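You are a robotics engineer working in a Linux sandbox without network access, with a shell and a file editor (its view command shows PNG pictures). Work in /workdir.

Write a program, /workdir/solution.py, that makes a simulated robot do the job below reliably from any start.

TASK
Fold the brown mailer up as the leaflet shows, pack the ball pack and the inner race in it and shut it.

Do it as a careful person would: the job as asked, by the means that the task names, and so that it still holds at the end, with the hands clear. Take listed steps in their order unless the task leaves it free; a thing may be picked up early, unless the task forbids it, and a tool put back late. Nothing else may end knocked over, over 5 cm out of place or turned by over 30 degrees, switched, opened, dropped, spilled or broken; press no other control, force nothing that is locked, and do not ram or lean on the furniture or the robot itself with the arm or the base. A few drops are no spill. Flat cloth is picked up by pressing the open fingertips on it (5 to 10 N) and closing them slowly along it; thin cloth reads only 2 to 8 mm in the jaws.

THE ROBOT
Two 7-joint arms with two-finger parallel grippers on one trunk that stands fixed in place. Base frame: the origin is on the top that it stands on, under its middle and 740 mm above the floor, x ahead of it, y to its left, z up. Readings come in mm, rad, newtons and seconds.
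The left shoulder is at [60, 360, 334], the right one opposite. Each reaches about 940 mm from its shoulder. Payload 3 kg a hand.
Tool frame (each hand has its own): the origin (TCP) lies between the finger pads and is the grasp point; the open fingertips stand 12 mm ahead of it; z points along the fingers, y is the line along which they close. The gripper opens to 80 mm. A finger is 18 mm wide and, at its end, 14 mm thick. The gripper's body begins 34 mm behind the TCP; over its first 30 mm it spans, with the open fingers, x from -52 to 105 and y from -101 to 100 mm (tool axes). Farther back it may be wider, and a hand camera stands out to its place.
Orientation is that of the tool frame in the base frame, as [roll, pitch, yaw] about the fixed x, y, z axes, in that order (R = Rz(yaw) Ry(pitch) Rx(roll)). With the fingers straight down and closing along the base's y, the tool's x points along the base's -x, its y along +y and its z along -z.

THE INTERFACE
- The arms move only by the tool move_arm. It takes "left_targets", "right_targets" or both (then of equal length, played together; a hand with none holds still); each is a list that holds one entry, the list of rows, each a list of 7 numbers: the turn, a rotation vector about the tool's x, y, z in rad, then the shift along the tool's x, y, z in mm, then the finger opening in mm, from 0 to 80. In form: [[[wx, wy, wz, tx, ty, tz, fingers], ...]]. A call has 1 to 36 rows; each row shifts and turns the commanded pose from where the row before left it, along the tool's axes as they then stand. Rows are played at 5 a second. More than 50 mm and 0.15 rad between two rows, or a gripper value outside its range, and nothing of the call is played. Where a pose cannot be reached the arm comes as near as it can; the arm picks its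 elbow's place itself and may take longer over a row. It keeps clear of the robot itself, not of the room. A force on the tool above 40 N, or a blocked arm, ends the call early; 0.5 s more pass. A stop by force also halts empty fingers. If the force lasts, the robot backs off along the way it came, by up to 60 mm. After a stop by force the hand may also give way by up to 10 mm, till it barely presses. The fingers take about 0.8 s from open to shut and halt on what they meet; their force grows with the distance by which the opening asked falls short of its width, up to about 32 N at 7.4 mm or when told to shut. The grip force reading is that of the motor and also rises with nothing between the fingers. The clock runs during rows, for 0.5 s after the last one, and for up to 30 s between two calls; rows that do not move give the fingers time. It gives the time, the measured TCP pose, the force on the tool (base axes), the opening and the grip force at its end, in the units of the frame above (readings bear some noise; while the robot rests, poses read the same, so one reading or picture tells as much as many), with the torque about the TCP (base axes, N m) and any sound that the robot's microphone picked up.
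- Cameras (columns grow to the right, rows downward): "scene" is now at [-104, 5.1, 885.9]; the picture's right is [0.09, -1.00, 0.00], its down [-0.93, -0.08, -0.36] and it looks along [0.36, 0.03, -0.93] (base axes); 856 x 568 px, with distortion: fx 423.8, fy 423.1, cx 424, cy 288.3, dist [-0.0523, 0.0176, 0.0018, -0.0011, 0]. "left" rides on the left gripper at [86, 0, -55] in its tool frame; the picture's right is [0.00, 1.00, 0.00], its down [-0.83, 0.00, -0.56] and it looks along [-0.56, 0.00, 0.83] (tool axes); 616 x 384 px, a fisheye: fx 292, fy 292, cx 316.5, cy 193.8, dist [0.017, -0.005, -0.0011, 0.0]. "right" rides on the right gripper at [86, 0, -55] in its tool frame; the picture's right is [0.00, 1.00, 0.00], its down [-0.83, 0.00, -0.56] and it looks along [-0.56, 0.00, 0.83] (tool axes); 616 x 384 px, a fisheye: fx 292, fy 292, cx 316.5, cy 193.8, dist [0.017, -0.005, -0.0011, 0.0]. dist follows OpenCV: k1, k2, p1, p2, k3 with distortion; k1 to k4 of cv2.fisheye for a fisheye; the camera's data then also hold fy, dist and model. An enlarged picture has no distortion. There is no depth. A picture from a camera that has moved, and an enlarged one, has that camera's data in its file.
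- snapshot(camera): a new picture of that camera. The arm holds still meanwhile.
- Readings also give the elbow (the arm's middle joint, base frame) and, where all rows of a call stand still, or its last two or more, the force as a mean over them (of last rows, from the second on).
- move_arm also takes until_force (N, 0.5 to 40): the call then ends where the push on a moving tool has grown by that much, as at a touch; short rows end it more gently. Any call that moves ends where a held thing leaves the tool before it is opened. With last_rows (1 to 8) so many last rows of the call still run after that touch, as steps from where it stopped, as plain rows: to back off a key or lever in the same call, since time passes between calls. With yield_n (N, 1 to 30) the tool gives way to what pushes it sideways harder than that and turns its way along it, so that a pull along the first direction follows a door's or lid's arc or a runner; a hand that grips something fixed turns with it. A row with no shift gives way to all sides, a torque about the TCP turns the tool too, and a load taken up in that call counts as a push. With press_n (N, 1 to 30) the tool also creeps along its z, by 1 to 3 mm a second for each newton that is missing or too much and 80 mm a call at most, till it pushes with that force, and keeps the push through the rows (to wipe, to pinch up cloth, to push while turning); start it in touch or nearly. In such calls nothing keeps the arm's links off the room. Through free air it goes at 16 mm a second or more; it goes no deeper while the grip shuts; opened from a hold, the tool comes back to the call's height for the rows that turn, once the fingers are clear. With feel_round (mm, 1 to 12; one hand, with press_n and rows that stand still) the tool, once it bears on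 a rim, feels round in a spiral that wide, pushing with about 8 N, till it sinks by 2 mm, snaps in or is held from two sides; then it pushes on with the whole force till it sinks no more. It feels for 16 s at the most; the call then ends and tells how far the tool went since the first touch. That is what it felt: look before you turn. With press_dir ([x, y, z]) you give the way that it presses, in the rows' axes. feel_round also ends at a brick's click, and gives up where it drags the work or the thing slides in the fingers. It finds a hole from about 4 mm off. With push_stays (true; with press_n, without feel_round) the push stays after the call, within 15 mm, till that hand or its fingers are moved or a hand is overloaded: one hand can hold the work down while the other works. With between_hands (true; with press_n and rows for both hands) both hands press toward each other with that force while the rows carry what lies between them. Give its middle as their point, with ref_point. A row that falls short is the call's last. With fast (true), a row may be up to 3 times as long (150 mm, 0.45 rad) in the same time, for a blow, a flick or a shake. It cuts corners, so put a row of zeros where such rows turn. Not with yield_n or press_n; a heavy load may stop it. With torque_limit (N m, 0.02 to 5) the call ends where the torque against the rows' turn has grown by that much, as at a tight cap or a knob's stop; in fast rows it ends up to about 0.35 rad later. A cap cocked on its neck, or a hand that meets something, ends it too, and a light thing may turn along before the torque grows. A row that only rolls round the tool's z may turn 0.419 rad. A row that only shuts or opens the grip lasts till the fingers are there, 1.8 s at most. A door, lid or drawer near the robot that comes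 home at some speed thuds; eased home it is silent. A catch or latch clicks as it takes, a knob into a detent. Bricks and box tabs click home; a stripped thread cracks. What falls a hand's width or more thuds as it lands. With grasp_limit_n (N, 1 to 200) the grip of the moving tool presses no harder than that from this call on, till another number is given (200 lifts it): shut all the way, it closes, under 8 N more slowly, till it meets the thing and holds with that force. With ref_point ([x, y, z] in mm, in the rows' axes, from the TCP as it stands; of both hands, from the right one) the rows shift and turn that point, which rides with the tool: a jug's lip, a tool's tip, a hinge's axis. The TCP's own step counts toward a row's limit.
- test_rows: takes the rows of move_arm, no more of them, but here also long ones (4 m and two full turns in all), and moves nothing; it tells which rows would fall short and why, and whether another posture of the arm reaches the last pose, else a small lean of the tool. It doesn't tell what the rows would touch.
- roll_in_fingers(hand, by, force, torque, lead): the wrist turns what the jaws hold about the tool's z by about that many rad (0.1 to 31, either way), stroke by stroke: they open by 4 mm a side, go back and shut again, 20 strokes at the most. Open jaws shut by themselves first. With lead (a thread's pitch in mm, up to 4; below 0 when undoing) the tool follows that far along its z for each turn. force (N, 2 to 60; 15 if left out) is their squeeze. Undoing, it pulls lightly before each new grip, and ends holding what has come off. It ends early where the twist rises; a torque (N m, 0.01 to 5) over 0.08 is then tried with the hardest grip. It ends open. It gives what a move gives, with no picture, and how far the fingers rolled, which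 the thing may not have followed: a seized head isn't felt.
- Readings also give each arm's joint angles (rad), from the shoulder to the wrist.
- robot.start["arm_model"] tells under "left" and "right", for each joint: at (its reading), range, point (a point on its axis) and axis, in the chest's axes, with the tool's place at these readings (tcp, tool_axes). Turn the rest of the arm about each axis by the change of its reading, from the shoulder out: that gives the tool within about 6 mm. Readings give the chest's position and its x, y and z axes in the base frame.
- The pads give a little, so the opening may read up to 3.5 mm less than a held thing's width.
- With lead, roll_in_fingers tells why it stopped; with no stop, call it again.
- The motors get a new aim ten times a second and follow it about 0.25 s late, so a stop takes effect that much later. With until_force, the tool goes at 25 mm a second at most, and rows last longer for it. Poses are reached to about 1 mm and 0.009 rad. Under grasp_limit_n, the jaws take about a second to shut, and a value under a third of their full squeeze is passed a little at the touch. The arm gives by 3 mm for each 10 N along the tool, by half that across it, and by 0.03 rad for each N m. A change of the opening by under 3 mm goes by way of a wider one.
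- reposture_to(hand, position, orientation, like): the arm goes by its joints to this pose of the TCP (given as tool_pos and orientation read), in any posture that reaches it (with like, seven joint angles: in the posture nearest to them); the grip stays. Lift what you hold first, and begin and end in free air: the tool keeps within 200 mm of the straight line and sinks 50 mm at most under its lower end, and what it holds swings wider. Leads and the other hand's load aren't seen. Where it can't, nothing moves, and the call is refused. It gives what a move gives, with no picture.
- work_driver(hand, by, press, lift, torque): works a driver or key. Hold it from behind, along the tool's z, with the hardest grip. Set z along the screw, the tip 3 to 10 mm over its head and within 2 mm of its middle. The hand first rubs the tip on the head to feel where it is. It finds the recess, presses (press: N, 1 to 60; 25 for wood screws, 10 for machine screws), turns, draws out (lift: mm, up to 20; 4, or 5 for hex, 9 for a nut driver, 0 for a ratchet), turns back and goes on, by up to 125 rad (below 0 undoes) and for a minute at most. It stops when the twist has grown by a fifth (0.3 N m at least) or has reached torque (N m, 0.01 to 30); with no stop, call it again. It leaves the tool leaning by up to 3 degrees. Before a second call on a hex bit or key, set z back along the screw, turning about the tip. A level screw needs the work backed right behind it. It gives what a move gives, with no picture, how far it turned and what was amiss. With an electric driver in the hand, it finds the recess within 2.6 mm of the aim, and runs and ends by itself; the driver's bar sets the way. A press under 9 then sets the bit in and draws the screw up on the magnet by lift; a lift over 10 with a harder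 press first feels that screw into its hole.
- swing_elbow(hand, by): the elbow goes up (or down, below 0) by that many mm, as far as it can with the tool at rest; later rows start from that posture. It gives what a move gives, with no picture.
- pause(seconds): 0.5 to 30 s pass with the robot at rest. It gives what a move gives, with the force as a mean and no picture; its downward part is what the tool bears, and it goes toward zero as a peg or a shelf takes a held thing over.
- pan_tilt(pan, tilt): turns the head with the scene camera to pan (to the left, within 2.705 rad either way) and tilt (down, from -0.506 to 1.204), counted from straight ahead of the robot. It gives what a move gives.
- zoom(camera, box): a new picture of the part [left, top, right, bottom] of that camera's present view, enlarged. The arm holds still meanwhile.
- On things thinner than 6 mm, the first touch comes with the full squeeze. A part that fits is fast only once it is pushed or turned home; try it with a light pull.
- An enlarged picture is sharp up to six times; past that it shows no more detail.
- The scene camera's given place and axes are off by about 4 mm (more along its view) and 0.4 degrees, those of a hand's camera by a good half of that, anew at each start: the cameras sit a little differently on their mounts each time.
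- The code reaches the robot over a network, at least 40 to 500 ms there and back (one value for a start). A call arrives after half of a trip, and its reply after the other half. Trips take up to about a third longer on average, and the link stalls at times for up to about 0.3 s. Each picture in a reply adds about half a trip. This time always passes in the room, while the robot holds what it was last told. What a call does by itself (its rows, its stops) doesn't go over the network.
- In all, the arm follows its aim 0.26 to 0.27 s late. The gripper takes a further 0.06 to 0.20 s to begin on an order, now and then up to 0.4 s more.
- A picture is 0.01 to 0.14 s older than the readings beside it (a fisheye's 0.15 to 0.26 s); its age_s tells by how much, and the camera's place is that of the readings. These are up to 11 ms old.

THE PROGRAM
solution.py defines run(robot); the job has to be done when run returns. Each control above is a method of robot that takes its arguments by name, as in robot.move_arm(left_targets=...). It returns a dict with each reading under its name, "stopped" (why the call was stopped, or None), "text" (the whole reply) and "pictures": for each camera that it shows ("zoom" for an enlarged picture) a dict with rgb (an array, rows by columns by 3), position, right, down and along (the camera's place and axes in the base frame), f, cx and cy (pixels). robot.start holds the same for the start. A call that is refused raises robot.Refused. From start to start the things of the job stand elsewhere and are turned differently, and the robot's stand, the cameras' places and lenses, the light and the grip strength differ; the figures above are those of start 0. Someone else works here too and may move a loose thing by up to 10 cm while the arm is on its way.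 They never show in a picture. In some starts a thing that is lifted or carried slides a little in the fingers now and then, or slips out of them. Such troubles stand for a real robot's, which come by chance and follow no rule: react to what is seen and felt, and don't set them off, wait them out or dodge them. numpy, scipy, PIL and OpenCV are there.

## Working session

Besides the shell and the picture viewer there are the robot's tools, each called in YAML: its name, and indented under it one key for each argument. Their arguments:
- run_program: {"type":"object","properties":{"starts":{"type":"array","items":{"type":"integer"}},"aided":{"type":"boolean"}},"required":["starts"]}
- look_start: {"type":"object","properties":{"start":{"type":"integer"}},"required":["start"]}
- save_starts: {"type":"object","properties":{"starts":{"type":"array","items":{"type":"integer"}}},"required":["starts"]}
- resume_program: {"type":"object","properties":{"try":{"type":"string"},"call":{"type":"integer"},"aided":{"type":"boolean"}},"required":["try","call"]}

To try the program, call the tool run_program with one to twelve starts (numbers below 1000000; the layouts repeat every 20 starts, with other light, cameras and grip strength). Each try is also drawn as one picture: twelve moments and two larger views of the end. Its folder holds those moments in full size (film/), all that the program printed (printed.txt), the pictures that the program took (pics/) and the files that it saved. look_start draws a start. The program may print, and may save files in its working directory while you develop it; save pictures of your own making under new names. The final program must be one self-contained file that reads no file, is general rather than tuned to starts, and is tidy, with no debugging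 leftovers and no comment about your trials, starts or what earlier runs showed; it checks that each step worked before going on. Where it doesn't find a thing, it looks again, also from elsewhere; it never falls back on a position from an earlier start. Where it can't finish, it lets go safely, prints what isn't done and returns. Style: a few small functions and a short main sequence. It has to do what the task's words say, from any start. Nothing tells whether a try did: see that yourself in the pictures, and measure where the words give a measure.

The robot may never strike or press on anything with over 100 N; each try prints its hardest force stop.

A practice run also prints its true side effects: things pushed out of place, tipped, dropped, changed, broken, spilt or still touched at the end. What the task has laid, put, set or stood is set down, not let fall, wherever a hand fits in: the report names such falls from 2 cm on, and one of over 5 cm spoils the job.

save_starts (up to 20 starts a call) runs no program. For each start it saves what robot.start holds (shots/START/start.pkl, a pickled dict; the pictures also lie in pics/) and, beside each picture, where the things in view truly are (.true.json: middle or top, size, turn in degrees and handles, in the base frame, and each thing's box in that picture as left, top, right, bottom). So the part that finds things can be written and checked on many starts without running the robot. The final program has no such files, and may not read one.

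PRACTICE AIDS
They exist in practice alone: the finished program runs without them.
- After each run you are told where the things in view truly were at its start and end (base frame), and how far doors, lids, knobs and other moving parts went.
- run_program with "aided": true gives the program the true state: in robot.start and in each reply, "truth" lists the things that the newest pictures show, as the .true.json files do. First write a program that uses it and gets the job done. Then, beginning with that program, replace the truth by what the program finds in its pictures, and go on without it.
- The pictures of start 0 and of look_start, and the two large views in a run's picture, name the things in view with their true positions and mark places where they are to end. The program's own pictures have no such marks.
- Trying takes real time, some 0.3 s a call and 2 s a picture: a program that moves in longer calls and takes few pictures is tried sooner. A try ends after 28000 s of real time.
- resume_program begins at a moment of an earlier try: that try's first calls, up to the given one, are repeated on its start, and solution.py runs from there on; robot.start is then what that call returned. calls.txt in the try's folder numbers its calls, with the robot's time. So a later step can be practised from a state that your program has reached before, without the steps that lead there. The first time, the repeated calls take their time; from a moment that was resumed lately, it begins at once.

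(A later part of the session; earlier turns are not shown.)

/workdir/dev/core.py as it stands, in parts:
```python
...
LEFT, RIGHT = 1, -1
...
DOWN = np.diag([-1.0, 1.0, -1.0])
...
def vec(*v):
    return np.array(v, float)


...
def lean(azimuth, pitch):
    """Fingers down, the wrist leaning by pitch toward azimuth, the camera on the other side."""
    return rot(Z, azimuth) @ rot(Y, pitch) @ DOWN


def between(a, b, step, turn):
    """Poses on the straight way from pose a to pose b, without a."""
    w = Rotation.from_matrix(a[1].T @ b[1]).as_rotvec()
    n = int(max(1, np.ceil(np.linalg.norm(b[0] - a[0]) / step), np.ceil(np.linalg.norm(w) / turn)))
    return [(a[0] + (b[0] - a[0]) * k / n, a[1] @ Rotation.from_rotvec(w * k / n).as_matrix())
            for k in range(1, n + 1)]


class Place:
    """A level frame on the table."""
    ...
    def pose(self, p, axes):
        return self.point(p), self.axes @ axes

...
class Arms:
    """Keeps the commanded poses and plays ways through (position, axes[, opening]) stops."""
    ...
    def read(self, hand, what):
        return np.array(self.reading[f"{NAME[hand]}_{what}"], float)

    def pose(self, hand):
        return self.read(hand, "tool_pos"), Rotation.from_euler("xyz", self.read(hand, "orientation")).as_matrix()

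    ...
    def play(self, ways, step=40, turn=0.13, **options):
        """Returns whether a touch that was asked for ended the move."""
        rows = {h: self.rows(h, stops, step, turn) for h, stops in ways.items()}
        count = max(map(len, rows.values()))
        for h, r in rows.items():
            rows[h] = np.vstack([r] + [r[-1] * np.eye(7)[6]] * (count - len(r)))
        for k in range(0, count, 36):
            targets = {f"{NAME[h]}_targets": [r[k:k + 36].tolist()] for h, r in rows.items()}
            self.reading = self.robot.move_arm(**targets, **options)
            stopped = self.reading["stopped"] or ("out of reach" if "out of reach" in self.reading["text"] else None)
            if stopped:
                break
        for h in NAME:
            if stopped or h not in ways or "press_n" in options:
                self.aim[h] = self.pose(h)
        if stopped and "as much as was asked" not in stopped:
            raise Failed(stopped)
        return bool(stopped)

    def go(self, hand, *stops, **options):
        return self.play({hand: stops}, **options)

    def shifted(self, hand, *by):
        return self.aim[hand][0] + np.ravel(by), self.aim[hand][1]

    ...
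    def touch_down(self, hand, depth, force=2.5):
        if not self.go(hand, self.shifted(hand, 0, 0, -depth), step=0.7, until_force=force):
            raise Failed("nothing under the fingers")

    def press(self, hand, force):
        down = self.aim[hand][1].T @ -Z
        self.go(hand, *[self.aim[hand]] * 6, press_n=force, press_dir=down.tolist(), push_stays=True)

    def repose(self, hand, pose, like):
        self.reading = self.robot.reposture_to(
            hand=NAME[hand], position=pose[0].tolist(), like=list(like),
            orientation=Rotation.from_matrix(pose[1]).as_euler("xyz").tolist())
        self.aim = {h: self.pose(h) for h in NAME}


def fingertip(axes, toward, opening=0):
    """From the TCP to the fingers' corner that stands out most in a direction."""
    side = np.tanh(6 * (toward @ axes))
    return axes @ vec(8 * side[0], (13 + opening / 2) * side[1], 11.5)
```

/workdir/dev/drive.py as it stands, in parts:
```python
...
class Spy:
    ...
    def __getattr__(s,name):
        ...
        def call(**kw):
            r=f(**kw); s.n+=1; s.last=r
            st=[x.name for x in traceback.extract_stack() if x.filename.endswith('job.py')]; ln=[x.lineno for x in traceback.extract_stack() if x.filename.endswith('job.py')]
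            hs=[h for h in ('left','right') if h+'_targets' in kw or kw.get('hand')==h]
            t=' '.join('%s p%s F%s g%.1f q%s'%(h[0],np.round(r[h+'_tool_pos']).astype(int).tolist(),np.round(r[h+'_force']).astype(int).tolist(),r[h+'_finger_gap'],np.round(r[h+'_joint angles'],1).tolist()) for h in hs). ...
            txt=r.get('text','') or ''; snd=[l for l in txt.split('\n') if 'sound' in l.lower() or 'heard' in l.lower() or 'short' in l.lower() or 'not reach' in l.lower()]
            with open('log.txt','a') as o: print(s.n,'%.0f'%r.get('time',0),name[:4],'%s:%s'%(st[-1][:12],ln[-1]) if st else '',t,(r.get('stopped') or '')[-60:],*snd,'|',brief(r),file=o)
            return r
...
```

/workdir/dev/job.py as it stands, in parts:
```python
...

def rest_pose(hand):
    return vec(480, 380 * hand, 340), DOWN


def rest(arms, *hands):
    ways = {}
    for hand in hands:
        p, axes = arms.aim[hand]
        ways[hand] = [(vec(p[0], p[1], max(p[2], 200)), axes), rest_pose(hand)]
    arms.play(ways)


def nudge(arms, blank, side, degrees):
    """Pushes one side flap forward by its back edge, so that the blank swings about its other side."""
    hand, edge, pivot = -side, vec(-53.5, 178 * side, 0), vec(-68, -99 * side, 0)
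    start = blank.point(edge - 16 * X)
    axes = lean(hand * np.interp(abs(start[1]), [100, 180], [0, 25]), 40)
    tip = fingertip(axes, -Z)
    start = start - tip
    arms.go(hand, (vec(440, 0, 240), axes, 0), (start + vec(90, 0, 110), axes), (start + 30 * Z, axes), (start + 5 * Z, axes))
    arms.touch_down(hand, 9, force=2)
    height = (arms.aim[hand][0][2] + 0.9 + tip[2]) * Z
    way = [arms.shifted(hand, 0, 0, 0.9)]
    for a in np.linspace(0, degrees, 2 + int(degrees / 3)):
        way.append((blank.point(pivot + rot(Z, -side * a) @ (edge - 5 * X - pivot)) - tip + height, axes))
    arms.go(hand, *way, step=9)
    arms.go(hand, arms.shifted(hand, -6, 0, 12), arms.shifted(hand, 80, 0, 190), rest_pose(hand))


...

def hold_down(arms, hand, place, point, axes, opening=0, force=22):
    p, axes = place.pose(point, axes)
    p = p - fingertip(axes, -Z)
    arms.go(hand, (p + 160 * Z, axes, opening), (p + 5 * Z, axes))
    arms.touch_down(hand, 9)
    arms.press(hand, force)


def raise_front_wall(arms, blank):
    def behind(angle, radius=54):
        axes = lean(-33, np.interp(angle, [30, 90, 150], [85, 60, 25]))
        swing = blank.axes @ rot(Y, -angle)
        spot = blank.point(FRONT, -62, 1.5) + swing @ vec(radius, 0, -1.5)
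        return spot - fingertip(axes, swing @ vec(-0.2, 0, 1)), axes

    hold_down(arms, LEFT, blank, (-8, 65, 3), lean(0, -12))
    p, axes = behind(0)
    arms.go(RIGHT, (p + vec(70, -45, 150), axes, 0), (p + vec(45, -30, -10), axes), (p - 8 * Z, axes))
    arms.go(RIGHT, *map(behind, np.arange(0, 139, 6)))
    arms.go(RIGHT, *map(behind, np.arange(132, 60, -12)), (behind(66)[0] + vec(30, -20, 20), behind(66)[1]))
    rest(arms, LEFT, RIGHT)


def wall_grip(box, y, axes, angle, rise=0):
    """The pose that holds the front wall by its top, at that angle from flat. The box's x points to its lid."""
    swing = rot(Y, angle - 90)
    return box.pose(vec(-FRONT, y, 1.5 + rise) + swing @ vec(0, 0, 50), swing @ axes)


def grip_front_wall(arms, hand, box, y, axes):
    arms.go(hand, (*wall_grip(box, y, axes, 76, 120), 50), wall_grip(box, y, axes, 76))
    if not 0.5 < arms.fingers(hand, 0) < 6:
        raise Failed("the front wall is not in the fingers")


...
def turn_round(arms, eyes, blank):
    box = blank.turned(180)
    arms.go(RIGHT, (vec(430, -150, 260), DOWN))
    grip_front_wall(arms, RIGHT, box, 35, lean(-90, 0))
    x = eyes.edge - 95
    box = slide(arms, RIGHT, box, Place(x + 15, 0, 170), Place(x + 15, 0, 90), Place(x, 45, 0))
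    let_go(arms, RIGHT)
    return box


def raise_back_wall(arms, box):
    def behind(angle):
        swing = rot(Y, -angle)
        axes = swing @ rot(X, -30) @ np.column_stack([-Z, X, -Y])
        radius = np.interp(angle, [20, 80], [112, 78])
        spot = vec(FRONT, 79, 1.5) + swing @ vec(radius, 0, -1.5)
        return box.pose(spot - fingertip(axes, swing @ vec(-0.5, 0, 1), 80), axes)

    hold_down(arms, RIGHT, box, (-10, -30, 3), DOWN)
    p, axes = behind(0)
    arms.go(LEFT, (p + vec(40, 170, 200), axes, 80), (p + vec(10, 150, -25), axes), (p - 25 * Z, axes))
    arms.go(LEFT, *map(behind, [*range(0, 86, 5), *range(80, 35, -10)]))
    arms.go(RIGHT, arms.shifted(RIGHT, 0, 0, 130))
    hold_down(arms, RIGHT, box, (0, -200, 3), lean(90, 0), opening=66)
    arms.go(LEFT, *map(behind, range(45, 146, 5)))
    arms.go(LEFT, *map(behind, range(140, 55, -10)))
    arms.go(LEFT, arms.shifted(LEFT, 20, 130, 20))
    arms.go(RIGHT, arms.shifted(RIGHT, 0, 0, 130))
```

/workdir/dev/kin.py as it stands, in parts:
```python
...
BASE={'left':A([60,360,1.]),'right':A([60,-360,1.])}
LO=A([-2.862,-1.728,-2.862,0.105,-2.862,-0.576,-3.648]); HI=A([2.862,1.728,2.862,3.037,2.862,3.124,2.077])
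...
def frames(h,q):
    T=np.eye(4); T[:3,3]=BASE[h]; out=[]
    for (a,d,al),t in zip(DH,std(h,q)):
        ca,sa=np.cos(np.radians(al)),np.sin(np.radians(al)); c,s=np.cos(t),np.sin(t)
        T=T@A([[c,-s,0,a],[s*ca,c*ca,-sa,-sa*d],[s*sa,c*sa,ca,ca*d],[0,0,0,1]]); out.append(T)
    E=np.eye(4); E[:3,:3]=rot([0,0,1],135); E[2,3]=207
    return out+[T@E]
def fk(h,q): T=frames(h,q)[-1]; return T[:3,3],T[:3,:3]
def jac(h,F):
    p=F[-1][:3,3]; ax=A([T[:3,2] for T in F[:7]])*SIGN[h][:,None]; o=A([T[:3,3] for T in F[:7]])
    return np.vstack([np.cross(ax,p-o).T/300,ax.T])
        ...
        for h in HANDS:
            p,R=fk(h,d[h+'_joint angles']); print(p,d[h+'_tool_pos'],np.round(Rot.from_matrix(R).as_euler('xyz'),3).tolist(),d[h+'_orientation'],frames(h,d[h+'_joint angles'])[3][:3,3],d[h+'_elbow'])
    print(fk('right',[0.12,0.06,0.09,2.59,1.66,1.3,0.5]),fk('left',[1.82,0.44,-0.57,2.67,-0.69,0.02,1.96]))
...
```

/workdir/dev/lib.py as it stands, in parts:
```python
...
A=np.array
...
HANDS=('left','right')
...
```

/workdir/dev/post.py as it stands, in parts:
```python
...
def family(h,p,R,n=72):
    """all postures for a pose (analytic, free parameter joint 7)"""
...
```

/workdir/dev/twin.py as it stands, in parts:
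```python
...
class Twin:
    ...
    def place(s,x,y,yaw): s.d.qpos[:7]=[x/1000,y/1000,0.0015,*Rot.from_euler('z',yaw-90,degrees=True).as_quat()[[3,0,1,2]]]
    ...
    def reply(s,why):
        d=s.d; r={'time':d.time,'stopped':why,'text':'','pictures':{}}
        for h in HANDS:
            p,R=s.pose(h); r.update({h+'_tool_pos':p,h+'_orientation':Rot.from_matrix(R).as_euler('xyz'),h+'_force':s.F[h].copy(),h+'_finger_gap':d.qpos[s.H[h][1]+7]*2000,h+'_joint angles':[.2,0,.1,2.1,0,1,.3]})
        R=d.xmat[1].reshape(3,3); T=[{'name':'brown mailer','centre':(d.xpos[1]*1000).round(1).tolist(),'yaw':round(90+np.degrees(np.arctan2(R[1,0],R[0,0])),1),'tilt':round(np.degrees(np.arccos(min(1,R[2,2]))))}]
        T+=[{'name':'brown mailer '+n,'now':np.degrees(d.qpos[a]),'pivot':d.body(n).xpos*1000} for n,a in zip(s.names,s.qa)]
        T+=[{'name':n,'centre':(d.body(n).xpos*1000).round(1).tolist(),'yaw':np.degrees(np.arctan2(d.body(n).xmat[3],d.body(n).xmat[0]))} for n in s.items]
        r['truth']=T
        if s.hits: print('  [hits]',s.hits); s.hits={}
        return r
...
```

run_program:
  starts: [0]
  aided: true

```text
start 0: the program ran to its end; ended at 51 s after 14 calls; force stops 0; side effects: none; picture: runs/024_start0/film.png
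truly, at the start (base frame, mm): brown mailer middle [230.0, -18.0, 2.0], turned 71.0 degrees; ball pack middle [259.0, 381.0, 10.0], turned 33.0 degrees; brown mailer inside top [226.0, -16.0, 3.0], turned 71.0 degrees; inner race middle [225.0, -296.0, 10.0], turned 119.0 degrees; brown mailer front wall middle [314.0, -46.0, 2.0], turned to 0.0 degrees (shut 90.0, open 0.0); brown mailer right front ear middle [350.0, 63.0, 2.0], turned to -0.0 degrees (shut 90.0, open 0.0); brown mailer left front ear middle [276.0, -155.0, 2.0], turned to -0.0 degrees (shut 90.0, open 0.0); brown mailer right inner wall middle [293.0, 169.0, 2.0], turned to 0.0 degrees (shut 90.0, open 0.0); brown mailer right wall top middle [282.0, 136.0, 2.0], turned to 0.0 degrees (shut 90.0, open 0.0)
truly, at the end (base frame, mm): brown mailer middle [329.0, 17.0, 2.0], turned 94.0 degrees; ball pack middle [259.0, 381.0, 10.0], turned 33.0 degrees; brown mailer inside top [325.0, 17.0, 3.0], turned 94.0 degrees; inner race middle [225.0, -296.0, 10.0], turned 119.0 degrees; brown mailer right front ear middle [390.0, 136.0, 31.0], turned to -0.1 degrees (shut 90.0, open 0.0); brown mailer right outer wall middle [322.0, 143.0, 2.0], turned to 0.0 degrees (shut 90.0, open 0.0); brown mailer right wall top middle [319.0, 179.0, 2.0], turned to -0.0 degrees (shut 90.0, open 0.0); brown mailer left front ear middle [404.0, -93.0, 31.0], turned to -0.1 degrees (shut 90.0, open 0.0); brown mailer right inner wall middle [317.0, 214.0, 2.0], turned to -0.0 degrees (shut 90.0, open 0.0); brown mailer front wall middle [397.0, 22.0, 32.0], turned to 69.1 degrees (shut 90.0, open 0.0); brown mailer right back ear middle [235.0, 127.0, 2.0], turned to 1.4 degrees (shut 90.0, open 0.0); brown mailer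 left inner wall middle [342.0, -179.0, 2.0], turned to 0.3 degrees (shut 90.0, open 0.0); brown mailer left wall top middle [340.0, -144.0, 2.0], turned to -0.3 degrees (shut 90.0, open 0.0); brown mailer left outer wall middle [337.0, -108.0, 2.0], turned to 0.0 degrees (shut 90.0, open 0.0); brown mailer back wall middle [240.0, 12.0, 2.0], turned to 0.0 degrees (shut 90.0, open 0.0); brown mailer right lid wing middle [147.0, 112.0, 2.0], turned to 1.4 degrees (shut 90.0, open 0.0)
truly, parts that move: brown mailer front wall turns from 90 (shut) to 0 (open) degrees: 0 at the start, 0 to 134.1 on the way, 69.1 at the end; brown mailer right front ear turns from 90 (shut) to 0 (open) degrees: -0 at the start, -0.1 to -0 on the way, -0.1 at the end; brown mailer left front ear turns from 90 (shut) to 0 (open) degrees: -0 at the start, -0.1 to 0.1 on the way, -0.1 at the end; brown mailer right inner wall turns from 90 (shut) to 0 (open) degrees: 0 at the start, 0 to 0 on the way, -0 at the end; brown mailer right wall top turns from 90 (shut) to 0 (open) degrees: 0 at the start, 0 to 0 on the way, -0 at the end; brown mailer left back ear turns from 90 (shut) to 0 (open) degrees: 0 at the start, 0 to 0 on the way, 0 at the end; brown mailer left wall top turns from 90 (shut) to 0 (open) degrees: 0 at the start, -0.3 to 0 on the way, -0.3 at the end; brown mailer left inner wall turns from 90 (shut) to 0 (open) degrees: 0 at the start, 0 to 0.4 on the way, 0.3 at the end
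FAILED stopped in row 9 (left hand): the arm was blocked (forearm on something outside); the commanded pose is now the measured one
```

```bash
cd /workdir; cat > dev/lg.sh <<'EOF'
#!/bin/bash
# lg.sh [from] [to] : log of the newest run
d=$(ls -d /workdir/runs/* | tail -1); echo $d; sed -n "${1:-1},${2:-\$}p" $d/log.txt | cut -c1-330
EOF
chmod +x dev/lg.sh; dev/lg.sh
```

```text
/workdir/runs/024_start0
1 3 move rest:15 l p[480,381,340] F[0,0,0] g80.0 q[0.0,-0.4,-0.1,2.5,-0.0,1.1,-0.0] r p[480,-380,340] F[0,0,0] g80.0 q[0.1,-0.4,-0.1,2.5,-0.1,1.1,-0.0]  |  @230,-18,2 y71 t0
2 0 snap bring_to_edg:38   |  @230,-18,2 y71 t0
3 9 move nudge:25 l p[107,-163,19] F[0,0,0] g0.0 q[0.8,0.7,0.6,2.2,0.9,0.5,0.8]  |  @230,-18,2 y71 t0
4 12 move nudge:26 l p[107,-163,15] F[-1,0,1] g0.0 q[0.8,0.7,0.6,2.2,0.9,0.5,0.8] ose now lies on the row's line, as far along as the tool got |  @230,-18,2 y71 t0
5 18 move nudge:31 l p[301,-160,18] F[-1,-2,8] g0.0 q[0.6,0.8,0.4,1.9,0.6,0.8,0.8]  |  @334,18,2 y96 t0
6 24 move nudge:32 l p[482,380,338] F[0,0,0] g0.0 q[0.1,-0.4,-0.1,2.5,-0.1,1.1,-0.0]  |  @334,19,2 y96 t0
7 0 snap bring_to_edg:38   |  @334,19,2 y96 t0
8 30 move hold_down:51 l p[325,84,20] F[0,0,0] g0.0 q[1.1,0.4,-0.4,2.6,-1.2,-0.0,2.1]  |  @334,19,2 y96 t0
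9 32 move hold_down:52 l p[325,84,17] F[1,0,1] g0.0 q[1.3,0.4,-0.6,2.7,-1.0,-0.1,1.9] ose now lies on the row's line, as far along as the tool got |  @334,19,2 y96 t0
10 34 move hold_down:53 l p[325,84,16] F[3,4,22] g0.0 q[1.3,0.4,-0.6,2.7,-1.0,-0.1,1.9]  |  @334,19,2 y96 t0
11 39 move raise_front_:65 r p[465,-32,-16] F[0,0,0] g0.0 q[0.2,1.2,0.1,1.5,0.8,1.7,0.5]  |  @334,19,2 y96 t0
12 45 move raise_front_:66 r p[368,-33,52] F[3,0,0] g0.0 q[0.6,0.4,0.1,2.4,0.8,0.7,0.6]  | F134 @330,17,2 y94 t0
13 48 move raise_front_:67 r p[469,-52,66] F[0,0,0] g0.0 q[0.3,0.8,0.1,1.8,0.8,1.6,0.5]  | F69 @330,17,2 y94 t0
14 51 move rest:15 l p[360,153,225] F[0,0,-1] g0.0 q[0.9,-0.5,-0.4,2.9,-0.4,0.6,1.0] r p[473,-154,243] F[0,0,0] g0.0 q[0.2,0.2,0.0,2.0,0.5,1.6,0.4] mething outside); the commanded pose is now the measured one | F69 @329,17,2 y94 t0
```

```bash
cd /workdir; ls runs/024_start0 runs/024_start0/film; cd dev; python3 -c "
from kin import *
for h,q in (('left',[0.9,-0.5,-0.4,2.9,-0.4,0.6,1.0]),('right',[0.2,0.2,0.0,2.0,0.5,1.6,0.4]),('left',[1.3,0.4,-0.6,2.7,-1.0,-0.1,1.9])):
    print(h,[F[:3,3].round() for F in frames(h,A(q))[2:]])
"
```

```text
runs/024_start0:
calls.txt
film
film.png
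log.txt
pics
printed.txt
solution.py

runs/024_start0/film:
00_0s.png
01_3s.png
02_9s.png
03_18s.png
04_24s.png
05_24s.png
06_24s.png
07_30s.png
08_39s.png
09_45s.png
10_51s.png
11_51s.png
left [array([-34., 479., 611.]), array([ 32., 446., 648.]), array([277., 247., 414.]), array([277., 247., 414.]), array([334., 181., 425.]), array([363., 172., 220.])]
right [array([ 122., -348.,  644.]), array([ 201., -331.,  627.]), array([ 553., -260.,  468.]), array([ 553., -260.,  468.]), array([ 621., -245.,  414.]), array([ 492., -170.,  271.])]
left [array([ 93., 241., 625.]), array([155., 193., 599.]), array([300., 172., 235.]), array([300., 172., 235.]), array([284.,  85., 232.]), array([327.,  84.,  29.])]
```

View /workdir/runs/024_start0/film.png

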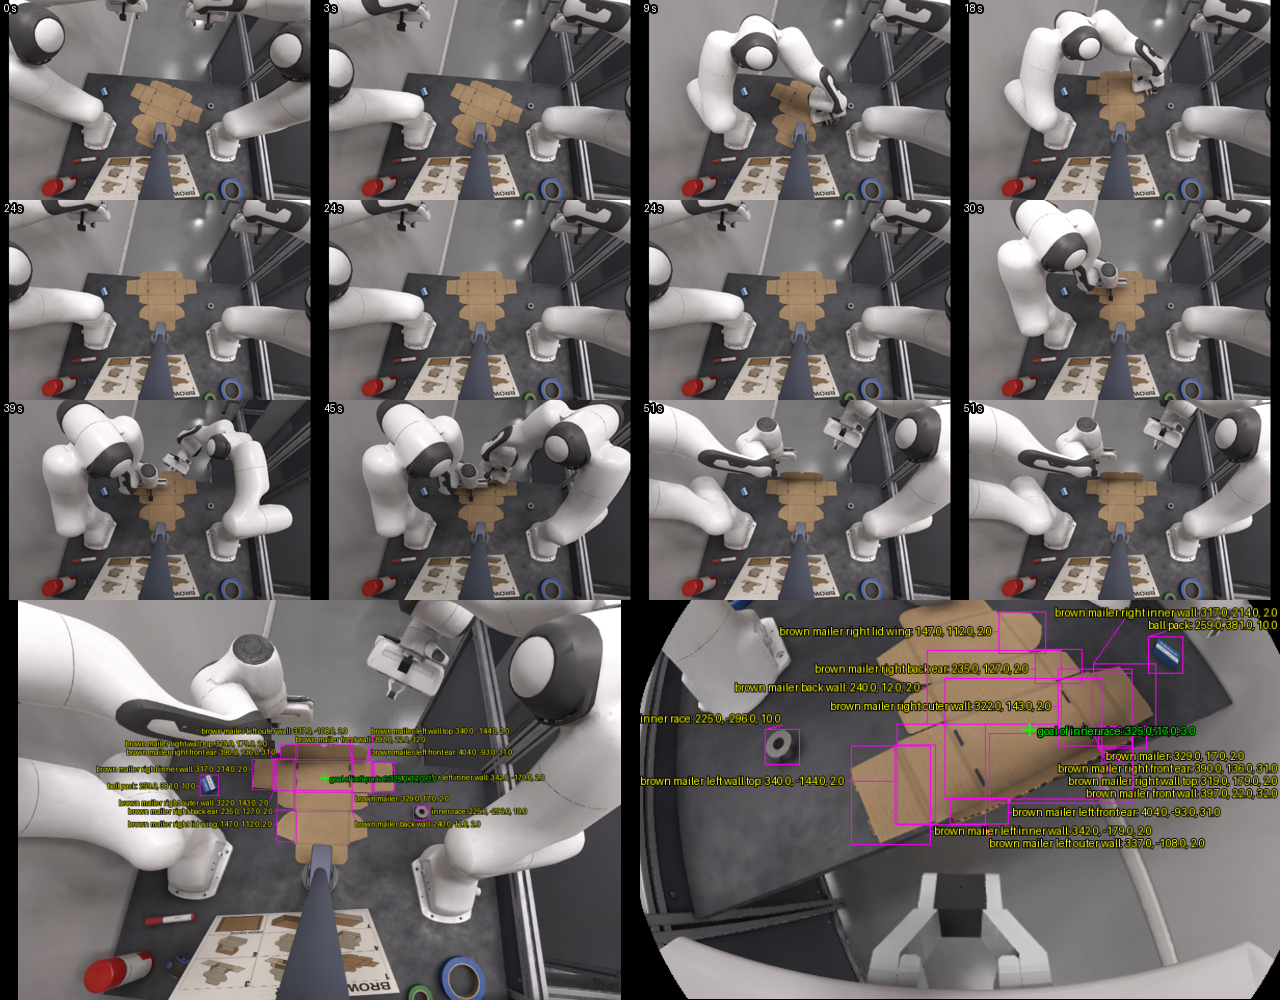

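```bash
cd /workdir/dev; cat > fitik.py <<'EOF'
from kin import *
import core
from core import lean,between,vec,Place,fingertip,Z
np.set_printoptions(precision=1)
def track(h,q,stops,W=np.ones(7),null=None,step=40):
    q=A(q,float); cur=fk(h,q)
    for st in stops:
        for p,R in between(cur,st,step,0.13):
            for i in range(12):
                F=frames(h,q); e=np.r_[(p-F[-1][:3,3])/300,Rot.from_matrix(R@F[-1][:3,:3].T).as_rotvec()]
                J=jac(h,F); Ji=W[:,None]*J.T@np.linalg.inv((J*W)@J.T+1e-5*np.eye(6)); dq=Ji@e
                if null is not None and i<4: dq+=(np.eye(7)-Ji@J)@null(q)
                q=np.clip(q+dq,LO,HI)
        cur=st
    return q
rest=A([0.1,-0.4,-0.1,2.5,-0.1,1.1,0]); B=Place(334,19,6)
ax=B.axes@lean(0,-12); p=vec(325,84,20)
a2=lean(25,40); p2=vec(107,-163,19); a3=lean(-33,85); p3=vec(465,-32,-16)
cases=[('left',A([0.176,-0.023,0.091,2.122,0.002,1.04,0.267]),[(vec(480,380,340),DOWN)],'[0.0,-0.4,-0.1,2.5,-0.0,1.1,-0.0]'),
('left',rest,[(vec(440,0,240),a2),(p2+[90,0,105],a2),(p2+[0,0,25],a2),(p2,a2)],'[0.8,0.7,0.6,2.2,0.9,0.5,0.8]'),
('left',rest,[(p+155*Z,ax),(p,ax)],'[1.1,0.4,-0.4,2.6,-1.2,-0.0,2.1]'),
('right',rest,[(p3+[70,-45,158],a3),(p3+[45,-30,-2],a3),(p3,a3)],'[0.2,1.2,0.1,1.5,0.8,1.7,0.5]'),
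('left',A([1.3,0.4,-0.6,2.7,-1.0,-0.1,1.9]),[(vec(325,84,200),ax),(vec(360,153,225),ax)],'[0.9,-0.5,-0.4,2.9,-0.4,0.6,1.0]')]
home=A([0.2,0,0.09,2.1,0,1.0,0.3]); mid=(LO+HI)/2
for h,q,st,real in cases:
    print('real',real)
    for n,kw in (('minnorm',{}),('mid.02',dict(null=lambda q:0.02*(mid-q))),('home.02',dict(null=lambda q:0.02*(home-q))),('q3',dict(null=lambda q:-0.2*q*np.eye(7)[2]))): print('   ',n,track(h,q,st,**kw))
EOF
python3 fitik.py
```

```text
real [0.0,-0.4,-0.1,2.5,-0.0,1.1,-0.0]
    minnorm [ 0.  -0.4 -0.1  2.5 -0.   1.1 -0. ]
    mid.02 [-0.  -0.4 -0.   2.5 -0.   1.1 -0. ]
    home.02 [ 0.  -0.4 -0.1  2.5 -0.   1.1 -0. ]
    q3 [ 0.  -0.4 -0.1  2.5 -0.   1.1 -0. ]
real [0.8,0.7,0.6,2.2,0.9,0.5,0.8]
    minnorm [0.8 0.7 0.6 2.2 1.  0.4 0.7]
    mid.02 [0.8 0.7 0.5 2.2 1.  0.4 0.7]
    home.02 [0.8 0.7 0.6 2.2 1.  0.4 0.8]
    q3 [1.3 0.6 0.1 2.2 1.3 0.7 0.6]
real [1.1,0.4,-0.4,2.6,-1.2,-0.0,2.1]
    minnorm [ 0.   0.5  0.6  2.6 -1.6  0.4  2.1]
    mid.02 [-0.1  0.5  0.7  2.6 -1.6  0.4  2.1]
    home.02 [ 0.1  0.4  0.5  2.6 -1.6  0.3  2.1]
    q3 [ 0.8  0.4 -0.1  2.6 -1.4  0.1  2.1]
real [0.2,1.2,0.1,1.5,0.8,1.7,0.5]
    minnorm [0.2 1.2 0.1 1.4 0.9 1.7 0.4]
    mid.02 [0.2 1.2 0.2 1.5 0.8 1.7 0.5]
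    home.02 [0.1 1.2 0.3 1.5 0.7 1.7 0.5]
    q3 [0.3 1.2 0.  1.4 0.9 1.8 0.4]
real [0.9,-0.5,-0.4,2.9,-0.4,0.6,1.0]
    minnorm [ 1.  -0.5 -0.4  2.9 -0.5  0.6  1.1]
    mid.02 [ 0.7 -0.5 -0.   2.9 -0.3  0.6  1. ]
    home.02 [ 0.7 -0.5 -0.1  2.9 -0.3  0.6  1. ]
    q3 [ 0.7 -0.5 -0.1  2.9 -0.3  0.6  1. ]
```

```bash
cd /workdir/dev
cat > ghost.py <<'EOF'
"""kinematic dry run: min-norm arm tracking, clearances, choice of postures"""
from kin import *
from post import family
import traceback
def step(h,q,p,R):
    for i in range(8):
        F=frames(h,q); e=np.r_[(p-F[-1][:3,3])/300,Rot.from_matrix(R@F[-1][:3,:3].T).as_rotvec()]
        if abs(e).max()<1e-3: break
        J=jac(h,F); q=q+J.T@np.linalg.solve(J@J.T+1e-4*np.eye(6),e)
    return q,abs(e).max()*300
def spheres(h,q):
    F=frames(h,q); o=[T[:3,3] for T in F]; S=[]
    seg=lambda a,b,r,n:[(*(a+(b-a)*t),r) for t in np.linspace(0,1,n)]
    S+=seg(o[1],o[2],65,4)[1:]+[(*(o[3]+s*35*F[3][:3,2]),65) for s in(-1,1)]
    k=o[4]-384*F[4][:3,2]; S+=seg(k,o[4]-200*F[4][:3,2],60,3)+seg(o[4]-200*F[4][:3,2]+70*F[4][:3,1],o[4]+70*F[4][:3,1],48,4)+[(*o[4],55)]
    S+=seg(o[6]-35*F[6][:3,2],o[6]+90*F[6][:3,2],48,3); T=F[-1]
    S+=[(*(T@[x,y,z,1])[:3],r) for x,y,z,r in[(0,-78,-62,28),(0,78,-62,28),(0,-30,-65,30),(0,30,-65,30),(94,0,-66,24),(-35,0,-63,22),(0,0,-8,18)]]
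    return A(S)
def clear(h,q):
    S=spheres(h,q); P,r=S[:,:3],S[:,3]; c={}
    c['wall']=(535-abs(P[:,1])-r).min(); c['mast']=(np.hypot(P[:,0],P[:,1])-55-r).min(); c['leaflet']=np.maximum(P[:,0]+96-r,P[:,2]-r-400).min()
    c['table']=np.maximum(P[:-7,2]-r[:-7],P[:-7,0]-r[:-7]-412).min()
    for b in HANDS:
        d=P[5:]-BASE[b]; d[:,2]-=np.clip(d[:,2],0,333); c['base'+b[0]]=(np.linalg.norm(d,axis=1)-r[5:]-85).min()
    m=np.minimum(q-LO,HI-q); c['q%d'%(m.argmin()+1)]=m.min()*150-10
    return c
def apart(qs):
    a,b=spheres('left',qs['left']),spheres('right',qs['right']); return (np.linalg.norm(a[:,None,:3]-b[:,:3],axis=2)-a[:,None,3]-b[:,3]).min()
class Ghost:
    class Refused(Exception): pass
    def __init__(s):
        s.q={'left':A([0.176,-0.023,0.091,2.122,0.002,1.04,0.267]),'right':A([0.251,0.038,0.086,2.103,-0.003,1.0,0.339])}
        s.cmd={h:fk(h,s.q[h]) for h in HANDS}; s.gap={h:80 for h in HANDS}; s.ev=[]; s.start=s.reply()
    def where(s):
        st=[x for x in traceback.extract_stack() if x.filename.endswith('job.py')]; return '/'.join('%s:%d'%(x.name[:10],x.lineno) for x in st[-2:])
    def reply(s,why=None):
        r={'stopped':why,'text':'','pictures':{},'time':0}
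        for h in HANDS: r.update({h+'_tool_pos':s.cmd[h][0],h+'_orientation':Rot.from_matrix(s.cmd[h][1]).as_euler('xyz'),h+'_force':np.zeros(3),h+'_finger_gap':max(s.gap[h],3),h+'_joint angles':s.q[h]})
        return r
    def move_arm(s,left_targets=None,right_targets=None,until_force=None,**kw):
        rows={h:t[0] for h,t in (('left',left_targets),('right',right_targets)) if t}; n=len(next(iter(rows.values()))); w=s.where()
        for k in range(n//2 if until_force else n):
            for h in rows:
                r=A(rows[h][k]); p,R=s.cmd[h]; s.cmd[h]=(p+R@r[3:6],R@Rot.from_rotvec(r[:3]).as_matrix()); s.gap[h]=r[6]
                if abs(r[:6]).max()>1e-6: s.ev.append((h,s.cmd[h],None,w))
        return s.reply('as much as was asked' if until_force else None)
    def reposture_to(s,hand,position,orientation,like=None):
        s.cmd[hand]=(A(position),Rot.from_euler('xyz',orientation).as_matrix()); s.ev.append((hand,s.cmd[hand],A(like,float),s.where())); return s.reply()
    def snapshot(s,camera): return s.reply()
    def pause(s,seconds): return s.reply()
    def options(s,i,top=4):
        h=s.ev[i][0]; seg=[s.ev[i]]
        for e in s.ev[i+1:]:
            if e[0]==h:
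                if e[2] is not None: break
                seg.append(e)
        keep=[seg[0]]
        for e in seg[1:]:
            if np.linalg.norm(e[1][0]-keep[-1][1][0])>15 or np.abs(e[1][1]-keep[-1][1][1]).max()>0.08: keep.append(e)
        out=[]
        for q0 in family(h,*seg[0][1],40):
            q=q0; worst=(1e9,''); trav=0
            for e in keep:
                q1,err=step(h,q,*e[1]); trav+=np.linalg.norm(q1-q); q=q1; c=clear(h,q); c['err']=100-err*50; k=min(c,key=c.get); worst=min(worst,(c[k],k))
                if worst[0]<-25: break
            out.append((round(worst[0]),worst[1],round(trav,1),tuple(q0.round(1).tolist()),frames(h,q0)[3][:3,3].round().astype(int).tolist()))
        for o in sorted(out,key=lambda o:-min(o[0],45)+o[2]*0.5)[:top]: print('      opt',*o)
    def report(s,opts=(),since=0,lim=25):
        q=dict(s.q); cur=None; rows={}
        for i,(h,(p,R),like,w) in enumerate(s.ev):
            if like is not None:
                fam=family(h,p,R,120); q1=min(fam,key=lambda f:np.linalg.norm(f-like)) if fam else q[h]; path=[q[h]+(q1-q[h])*t for t in np.linspace(0,1,12)[1:]]; err=0 if fam else 99
                P=A([fk(h,x)[0] for x in path]); w+=' REPOSE#%d d=%.1f via %s'%(i,np.linalg.norm(q1-like),P[[2,5,8]].round().astype(int).tolist())
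            else: q1,err=step(h,q[h],p,R); path=[q1]
            for x in path:
                q[h]=x; c=clear(h,x); c['arms']=apart(q); c['err']=100-err*50; d=rows.setdefault((w,h),[{},None,i,like is not None]); d[1]=x
                for k,v in c.items(): d[0][k]=min(d[0].get(k,1e9),v)
        for (w,h),(c,x,i,rp) in rows.items():
            bad={k:round(v) for k,v in c.items() if v<lim}
            if i>=since and (bad or rp): print(w,h[0],bad,x.round(1).tolist())
            if rp and i>=since and (opts=='all' or any(o in w for o in opts)): s.options(i)
EOF
python3 - <<'EOF'
s=open('job.py').read()
a=s.index('def rest_pose'); b=s.index('def nudge')
s=s[:a]+'''def rest(arms, *hands):
    for hand in hands:
        arms.repose(hand, (vec(540, 290 * hand, 330), DOWN), (0.1, -0.1, 0, 2.2, 0, 1.0, 0.1))


'''+s[b:]
s=s.replace("arms.shifted(hand, 80, 0, 190), rest_pose(hand))","arms.shifted(hand, 80, 0, 190))\n    rest(arms, hand)")
a=s.index('def hold_down'); b=s.index('def raise_front_wall')
s=s[:a]+'''def hold_down(arms, hand, place, point, axes, like, opening=0, force=22):
    p, axes = place.pose(point, axes)
    p = p - fingertip(axes, -Z)
    arms.repose(hand, (p + 130 * Z, axes), like)
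    arms.go(hand, (p + 60 * Z, axes, opening), (p + 5 * Z, axes))
    arms.touch_down(hand, 9)
    arms.press(hand, force)


'''+s[b:]
s=s.replace("lean(0, -12))","lean(0, -12), (0.8,0,0,2.6,0,0.3,0.8))").replace("(-10, -30, 3), DOWN)","(-10, -30, 3), DOWN, (0.8,0,0,2.6,0,0.3,0.8))").replace("lean(90, 0), opening","lean(90, 0), (0.8,0,0,2.6,0,0.3,-0.8), opening")
s=s.replace("    rest(arms, LEFT, RIGHT)\n","    arms.go(LEFT, arms.shifted(LEFT, 0, 0, 130))\n    rest(arms, RIGHT, LEFT)\n").replace("vec(30, -20, 20)","vec(40, -30, 90)")
s=s.replace("def grip_front_wall(arms, hand, box, y, axes):\n    arms.go(hand, (*wall_grip(box, y, axes, 76, 120), 50), wall_grip","def grip_front_wall(arms, hand, box, y, axes, like):\n    arms.repose(hand, wall_grip(box, y, axes, 76, 110), like)\n    arms.go(hand, (*wall_grip(box, y, axes, 76, 50), 50), wall_grip")
s=s.replace("    arms.go(RIGHT, (vec(430, -150, 260), DOWN))\n","").replace("35, lean(-90, 0))","35, lean(-90, 0), (0.8,0,0,2.6,0,0.3,-0.8))")
s=s.replace("    arms.go(LEFT, (p + vec(40, 170, 200), axes, 80), (p + vec(10, 150, -25), axes), (p - 25 * Z, axes))","    arms.repose(LEFT, (p + vec(60, 130, 160), axes), (0,1,0,1.5,1.5,1.5,-1))\n    arms.go(LEFT, (p + vec(30, 120, -25), axes, 80), (p - 25 * Z, axes))")
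open('job.py','w').write(s)
EOF
cat > g1.py <<'EOF'
from drive import *
from ghost import Ghost
G=Ghost(); arms=Arms(G)
class E: edge=400
rest(arms,LEFT,RIGHT); b=Place(338,10,0)
raise_front_wall(arms,b); box=turn_round(arms,E,b); raise_back_wall(arms,box); rest(arms,LEFT,RIGHT)
G.report(opts=('hold_down','grip','raise_back'))
EOF
time python3 g1.py
```

```text
rest:8 REPOSE#0 d=0.2 via [[569, 239, 326], [559, 259, 328], [548, 278, 329]] l {} [0.2, -0.2, -0.0, 2.3, -0.0, 1.0, 0.2]
rest:8 REPOSE#1 d=0.2 via [[572, -211, 311], [561, -242, 319], [549, -271, 326]] r {} [0.2, -0.2, -0.0, 2.3, -0.0, 1.0, 0.2]
raise_fron:58/hold_down:45 REPOSE#2 d=0.7 via [[514, 222, 273], [465, 156, 221], [394, 101, 173]] l {'q4': 24} [0.6, -0.1, 0.2, 2.8, -0.4, 0.3, 1.2]
      opt 26 q4 1.5 (-1.8, 0.1, 2.6, 2.8, -0.6, 0.3, 1.3) [112, 338, 656]
      opt 26 q4 1.5 (1.3, -0.1, -0.6, 2.8, -0.6, 0.3, 1.3) [112, 338, 656]
      opt 8 q1 4.1 (2.7, 0.5, -1.6, 2.8, 0.8, 0.4, 0.3) [-32, 223, 616]
      opt 8 q3 5.1 (-0.3, -0.2, 1.2, 2.8, 0.2, 0.3, 0.8) [36, 274, 648]
raise_fron:58/hold_down:46 l {'q7': -14} [0.7, 0.4, -0.0, 2.6, -1.5, 0.1, 2.1]
raise_fron:58/hold_down:47 l {'q7': -19} [0.7, 0.4, -0.0, 2.6, -1.5, 0.1, 2.1]
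raise_fron:61 r {'arms': 20} [0.6, 0.4, 0.1, 2.4, 0.8, 0.7, 0.5]
raise_fron:62 r {'arms': 24} [0.3, 0.7, 0.0, 1.8, 0.8, 1.7, 0.5]
raise_fron:63 l {'q7': 19, 'q4': 23} [0.5, -0.1, 0.3, 2.8, -0.4, 0.3, 1.2]
raise_fron:64/rest:8 REPOSE#70 d=0.2 via [[498, -138, 176], [519, -199, 225], [535, -256, 285]] r {} [0.2, -0.2, -0.0, 2.3, -0.0, 1.0, 0.2]
raise_fron:64/rest:8 REPOSE#71 d=0.2 via [[419, 117, 189], [483, 176, 238], [524, 244, 292]] l {} [0.2, -0.2, -0.0, 2.3, -0.0, 1.0, 0.2]
turn_round:101/grip_front:74 REPOSE#72 d=0.7 via [[525, -207, 284], [493, -130, 237], [446, -63, 191]] r {} [0.7, 0.2, 0.0, 2.3, 0.2, 0.9, -1.0]
      opt -26 mast 1.4 (2.0, 0.6, -1.3, 2.3, 0.9, 1.1, -1.4) [49, -144, 579]
      opt -26 mast 1.4 (-1.1, -0.6, 1.8, 2.3, 0.9, 1.1, -1.4) [49, -144, 579]
      opt -28 q1 0.5 (2.8, -0.3, -2.1, 2.3, -0.2, 0.9, -0.7) [220, -341, 618]
      opt -28 q1 2.2 (2.5, -0.7, -1.8, 2.3, -0.6, 1.0, -0.4) [280, -412, 570]
turn_round:103/slide:95 r {'mast': -7, 'q5': -6} [1.5, 0.7, -0.1, 1.9, 2.8, -0.5, 0.0]
turn_round:104/let_go:82 r {'mast': 2, 'q6': -33} [1.4, 0.5, -0.1, 1.9, 2.9, -0.7, -0.0]
raise_back:116/hold_down:45 REPOSE#119 d=0.3 via [[364, 104, 192], [381, 138, 211], [325, 99, 178]] r {'q6': -17} [0.9, 0.0, 0.1, 2.6, -0.0, 0.5, 1.0]
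      opt 57 q4 1.8 (0.4, 0.0, 0.6, 2.6, -0.1, 0.5, 1.0) [118, -284, 646]
      opt 47 q7 2.6 (-0.3, 0.1, 1.2, 2.6, -0.3, 0.5, 1.2) [147, -303, 643]
      opt 44 q7 2.6 (-0.4, 0.2, 1.4, 2.6, -0.5, 0.6, 1.3) [179, -324, 636]
      opt 33 q7 2.3 (-0.5, 0.4, 1.4, 2.6, -0.7, 0.6, 1.5) [214, -348, 622]
raise_back:118 REPOSE#130 d=1.9 via [[519, 276, 224], [511, 243, 164], [545, 231, 148]] l {'wall': -55} [-0.5, 1.0, 0.3, 1.9, 1.4, 1.9, -2.7]
      opt -26 table 0.2 (0.9, 1.7, -1.0, 2.0, -2.6, 2.8, -1.6) [311, 166, 255]
      opt -26 table 0.2 (-2.3, -1.7, 2.2, 2.0, -2.6, 2.8, -1.6) [311, 166, 255]
      opt -27 table 0.2 (0.8, 1.6, -1.0, 2.0, -2.8, 2.9, -1.7) [323, 174, 277]
      opt -27 table 0.2 (-2.3, -1.6, 2.2, 2.0, -2.8, 2.9, -1.7) [323, 174, 277]
raise_back:119 l {'wall': -56, 'table': -27} [-0.3, 1.5, 0.3, 1.6, 1.3, 1.8, -3.0]
raise_back:120 l {'wall': -6, 'table': -27, 'q7': -109} [-0.4, 1.0, 0.4, 1.9, 1.1, 1.8, -3.6]
raise_back:122/hold_down:45 REPOSE#171 d=0.5 via [[308, -35, 148], [314, -83, 149], [311, -127, 147]] r {'q4': -1} [0.7, -0.3, -0.0, 3.0, -0.0, 0.5, -0.9]
      opt -1 q4 1.6 (0.7, -0.3, -0.0, 3.0, -0.0, 0.5, -0.9) [53, -370, 660]
      opt 1 q4 6.0 (-0.0, -0.4, 0.9, 2.9, 0.6, 0.5, -1.3) [-14, -294, 645]
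      opt 0 q4 5.4 (0.2, -0.3, 0.6, 3.0, 0.4, 0.5, -1.2) [12, -321, 655]
      opt -1 q4 3.5 (0.5, -0.3, 0.3, 3.0, 0.2, 0.5, -1.0) [34, -346, 659]
raise_back:122/hold_down:46 r {'q4': -1} [0.7, 0.3, 0.0, 2.9, 0.1, -0.0, -0.9]
raise_back:122/hold_down:47 r {'q4': 10} [0.7, 0.3, 0.0, 2.9, 0.1, -0.1, -0.9]
raise_back:123 l {'wall': -2, 'q7': -288} [-0.4, 0.2, 0.6, 2.9, 1.5, 1.0, -5.5]
raise_back:124 l {'wall': 2, 'q7': -269} [-0.4, 0.9, 0.4, 2.1, 1.0, 1.7, -3.9]
raise_back:125 l {'wall': -44, 'q7': -45} [-0.5, 0.8, 0.3, 2.0, 0.9, 1.9, -3.8]
raise_back:126 r {'q4': -1} [0.8, -0.3, -0.1, 3.0, -0.1, 0.5, -0.8]
rest:8 REPOSE#228 d=0.2 via [[455, 270, 138], [479, 292, 176], [519, 299, 256]] l {'wall': -23, 'q7': 15} [0.2, -0.2, -0.0, 2.3, -0.0, 1.0, 0.2]
rest:8 REPOSE#229 d=0.2 via [[382, -168, 188], [452, -200, 237], [510, -250, 292]] r {'q4': 9} [0.2, -0.2, -0.0, 2.3, -0.0, 1.0, 0.2]
real	0m4.765s
user	0m4.625s
sys	0m0.164s
```

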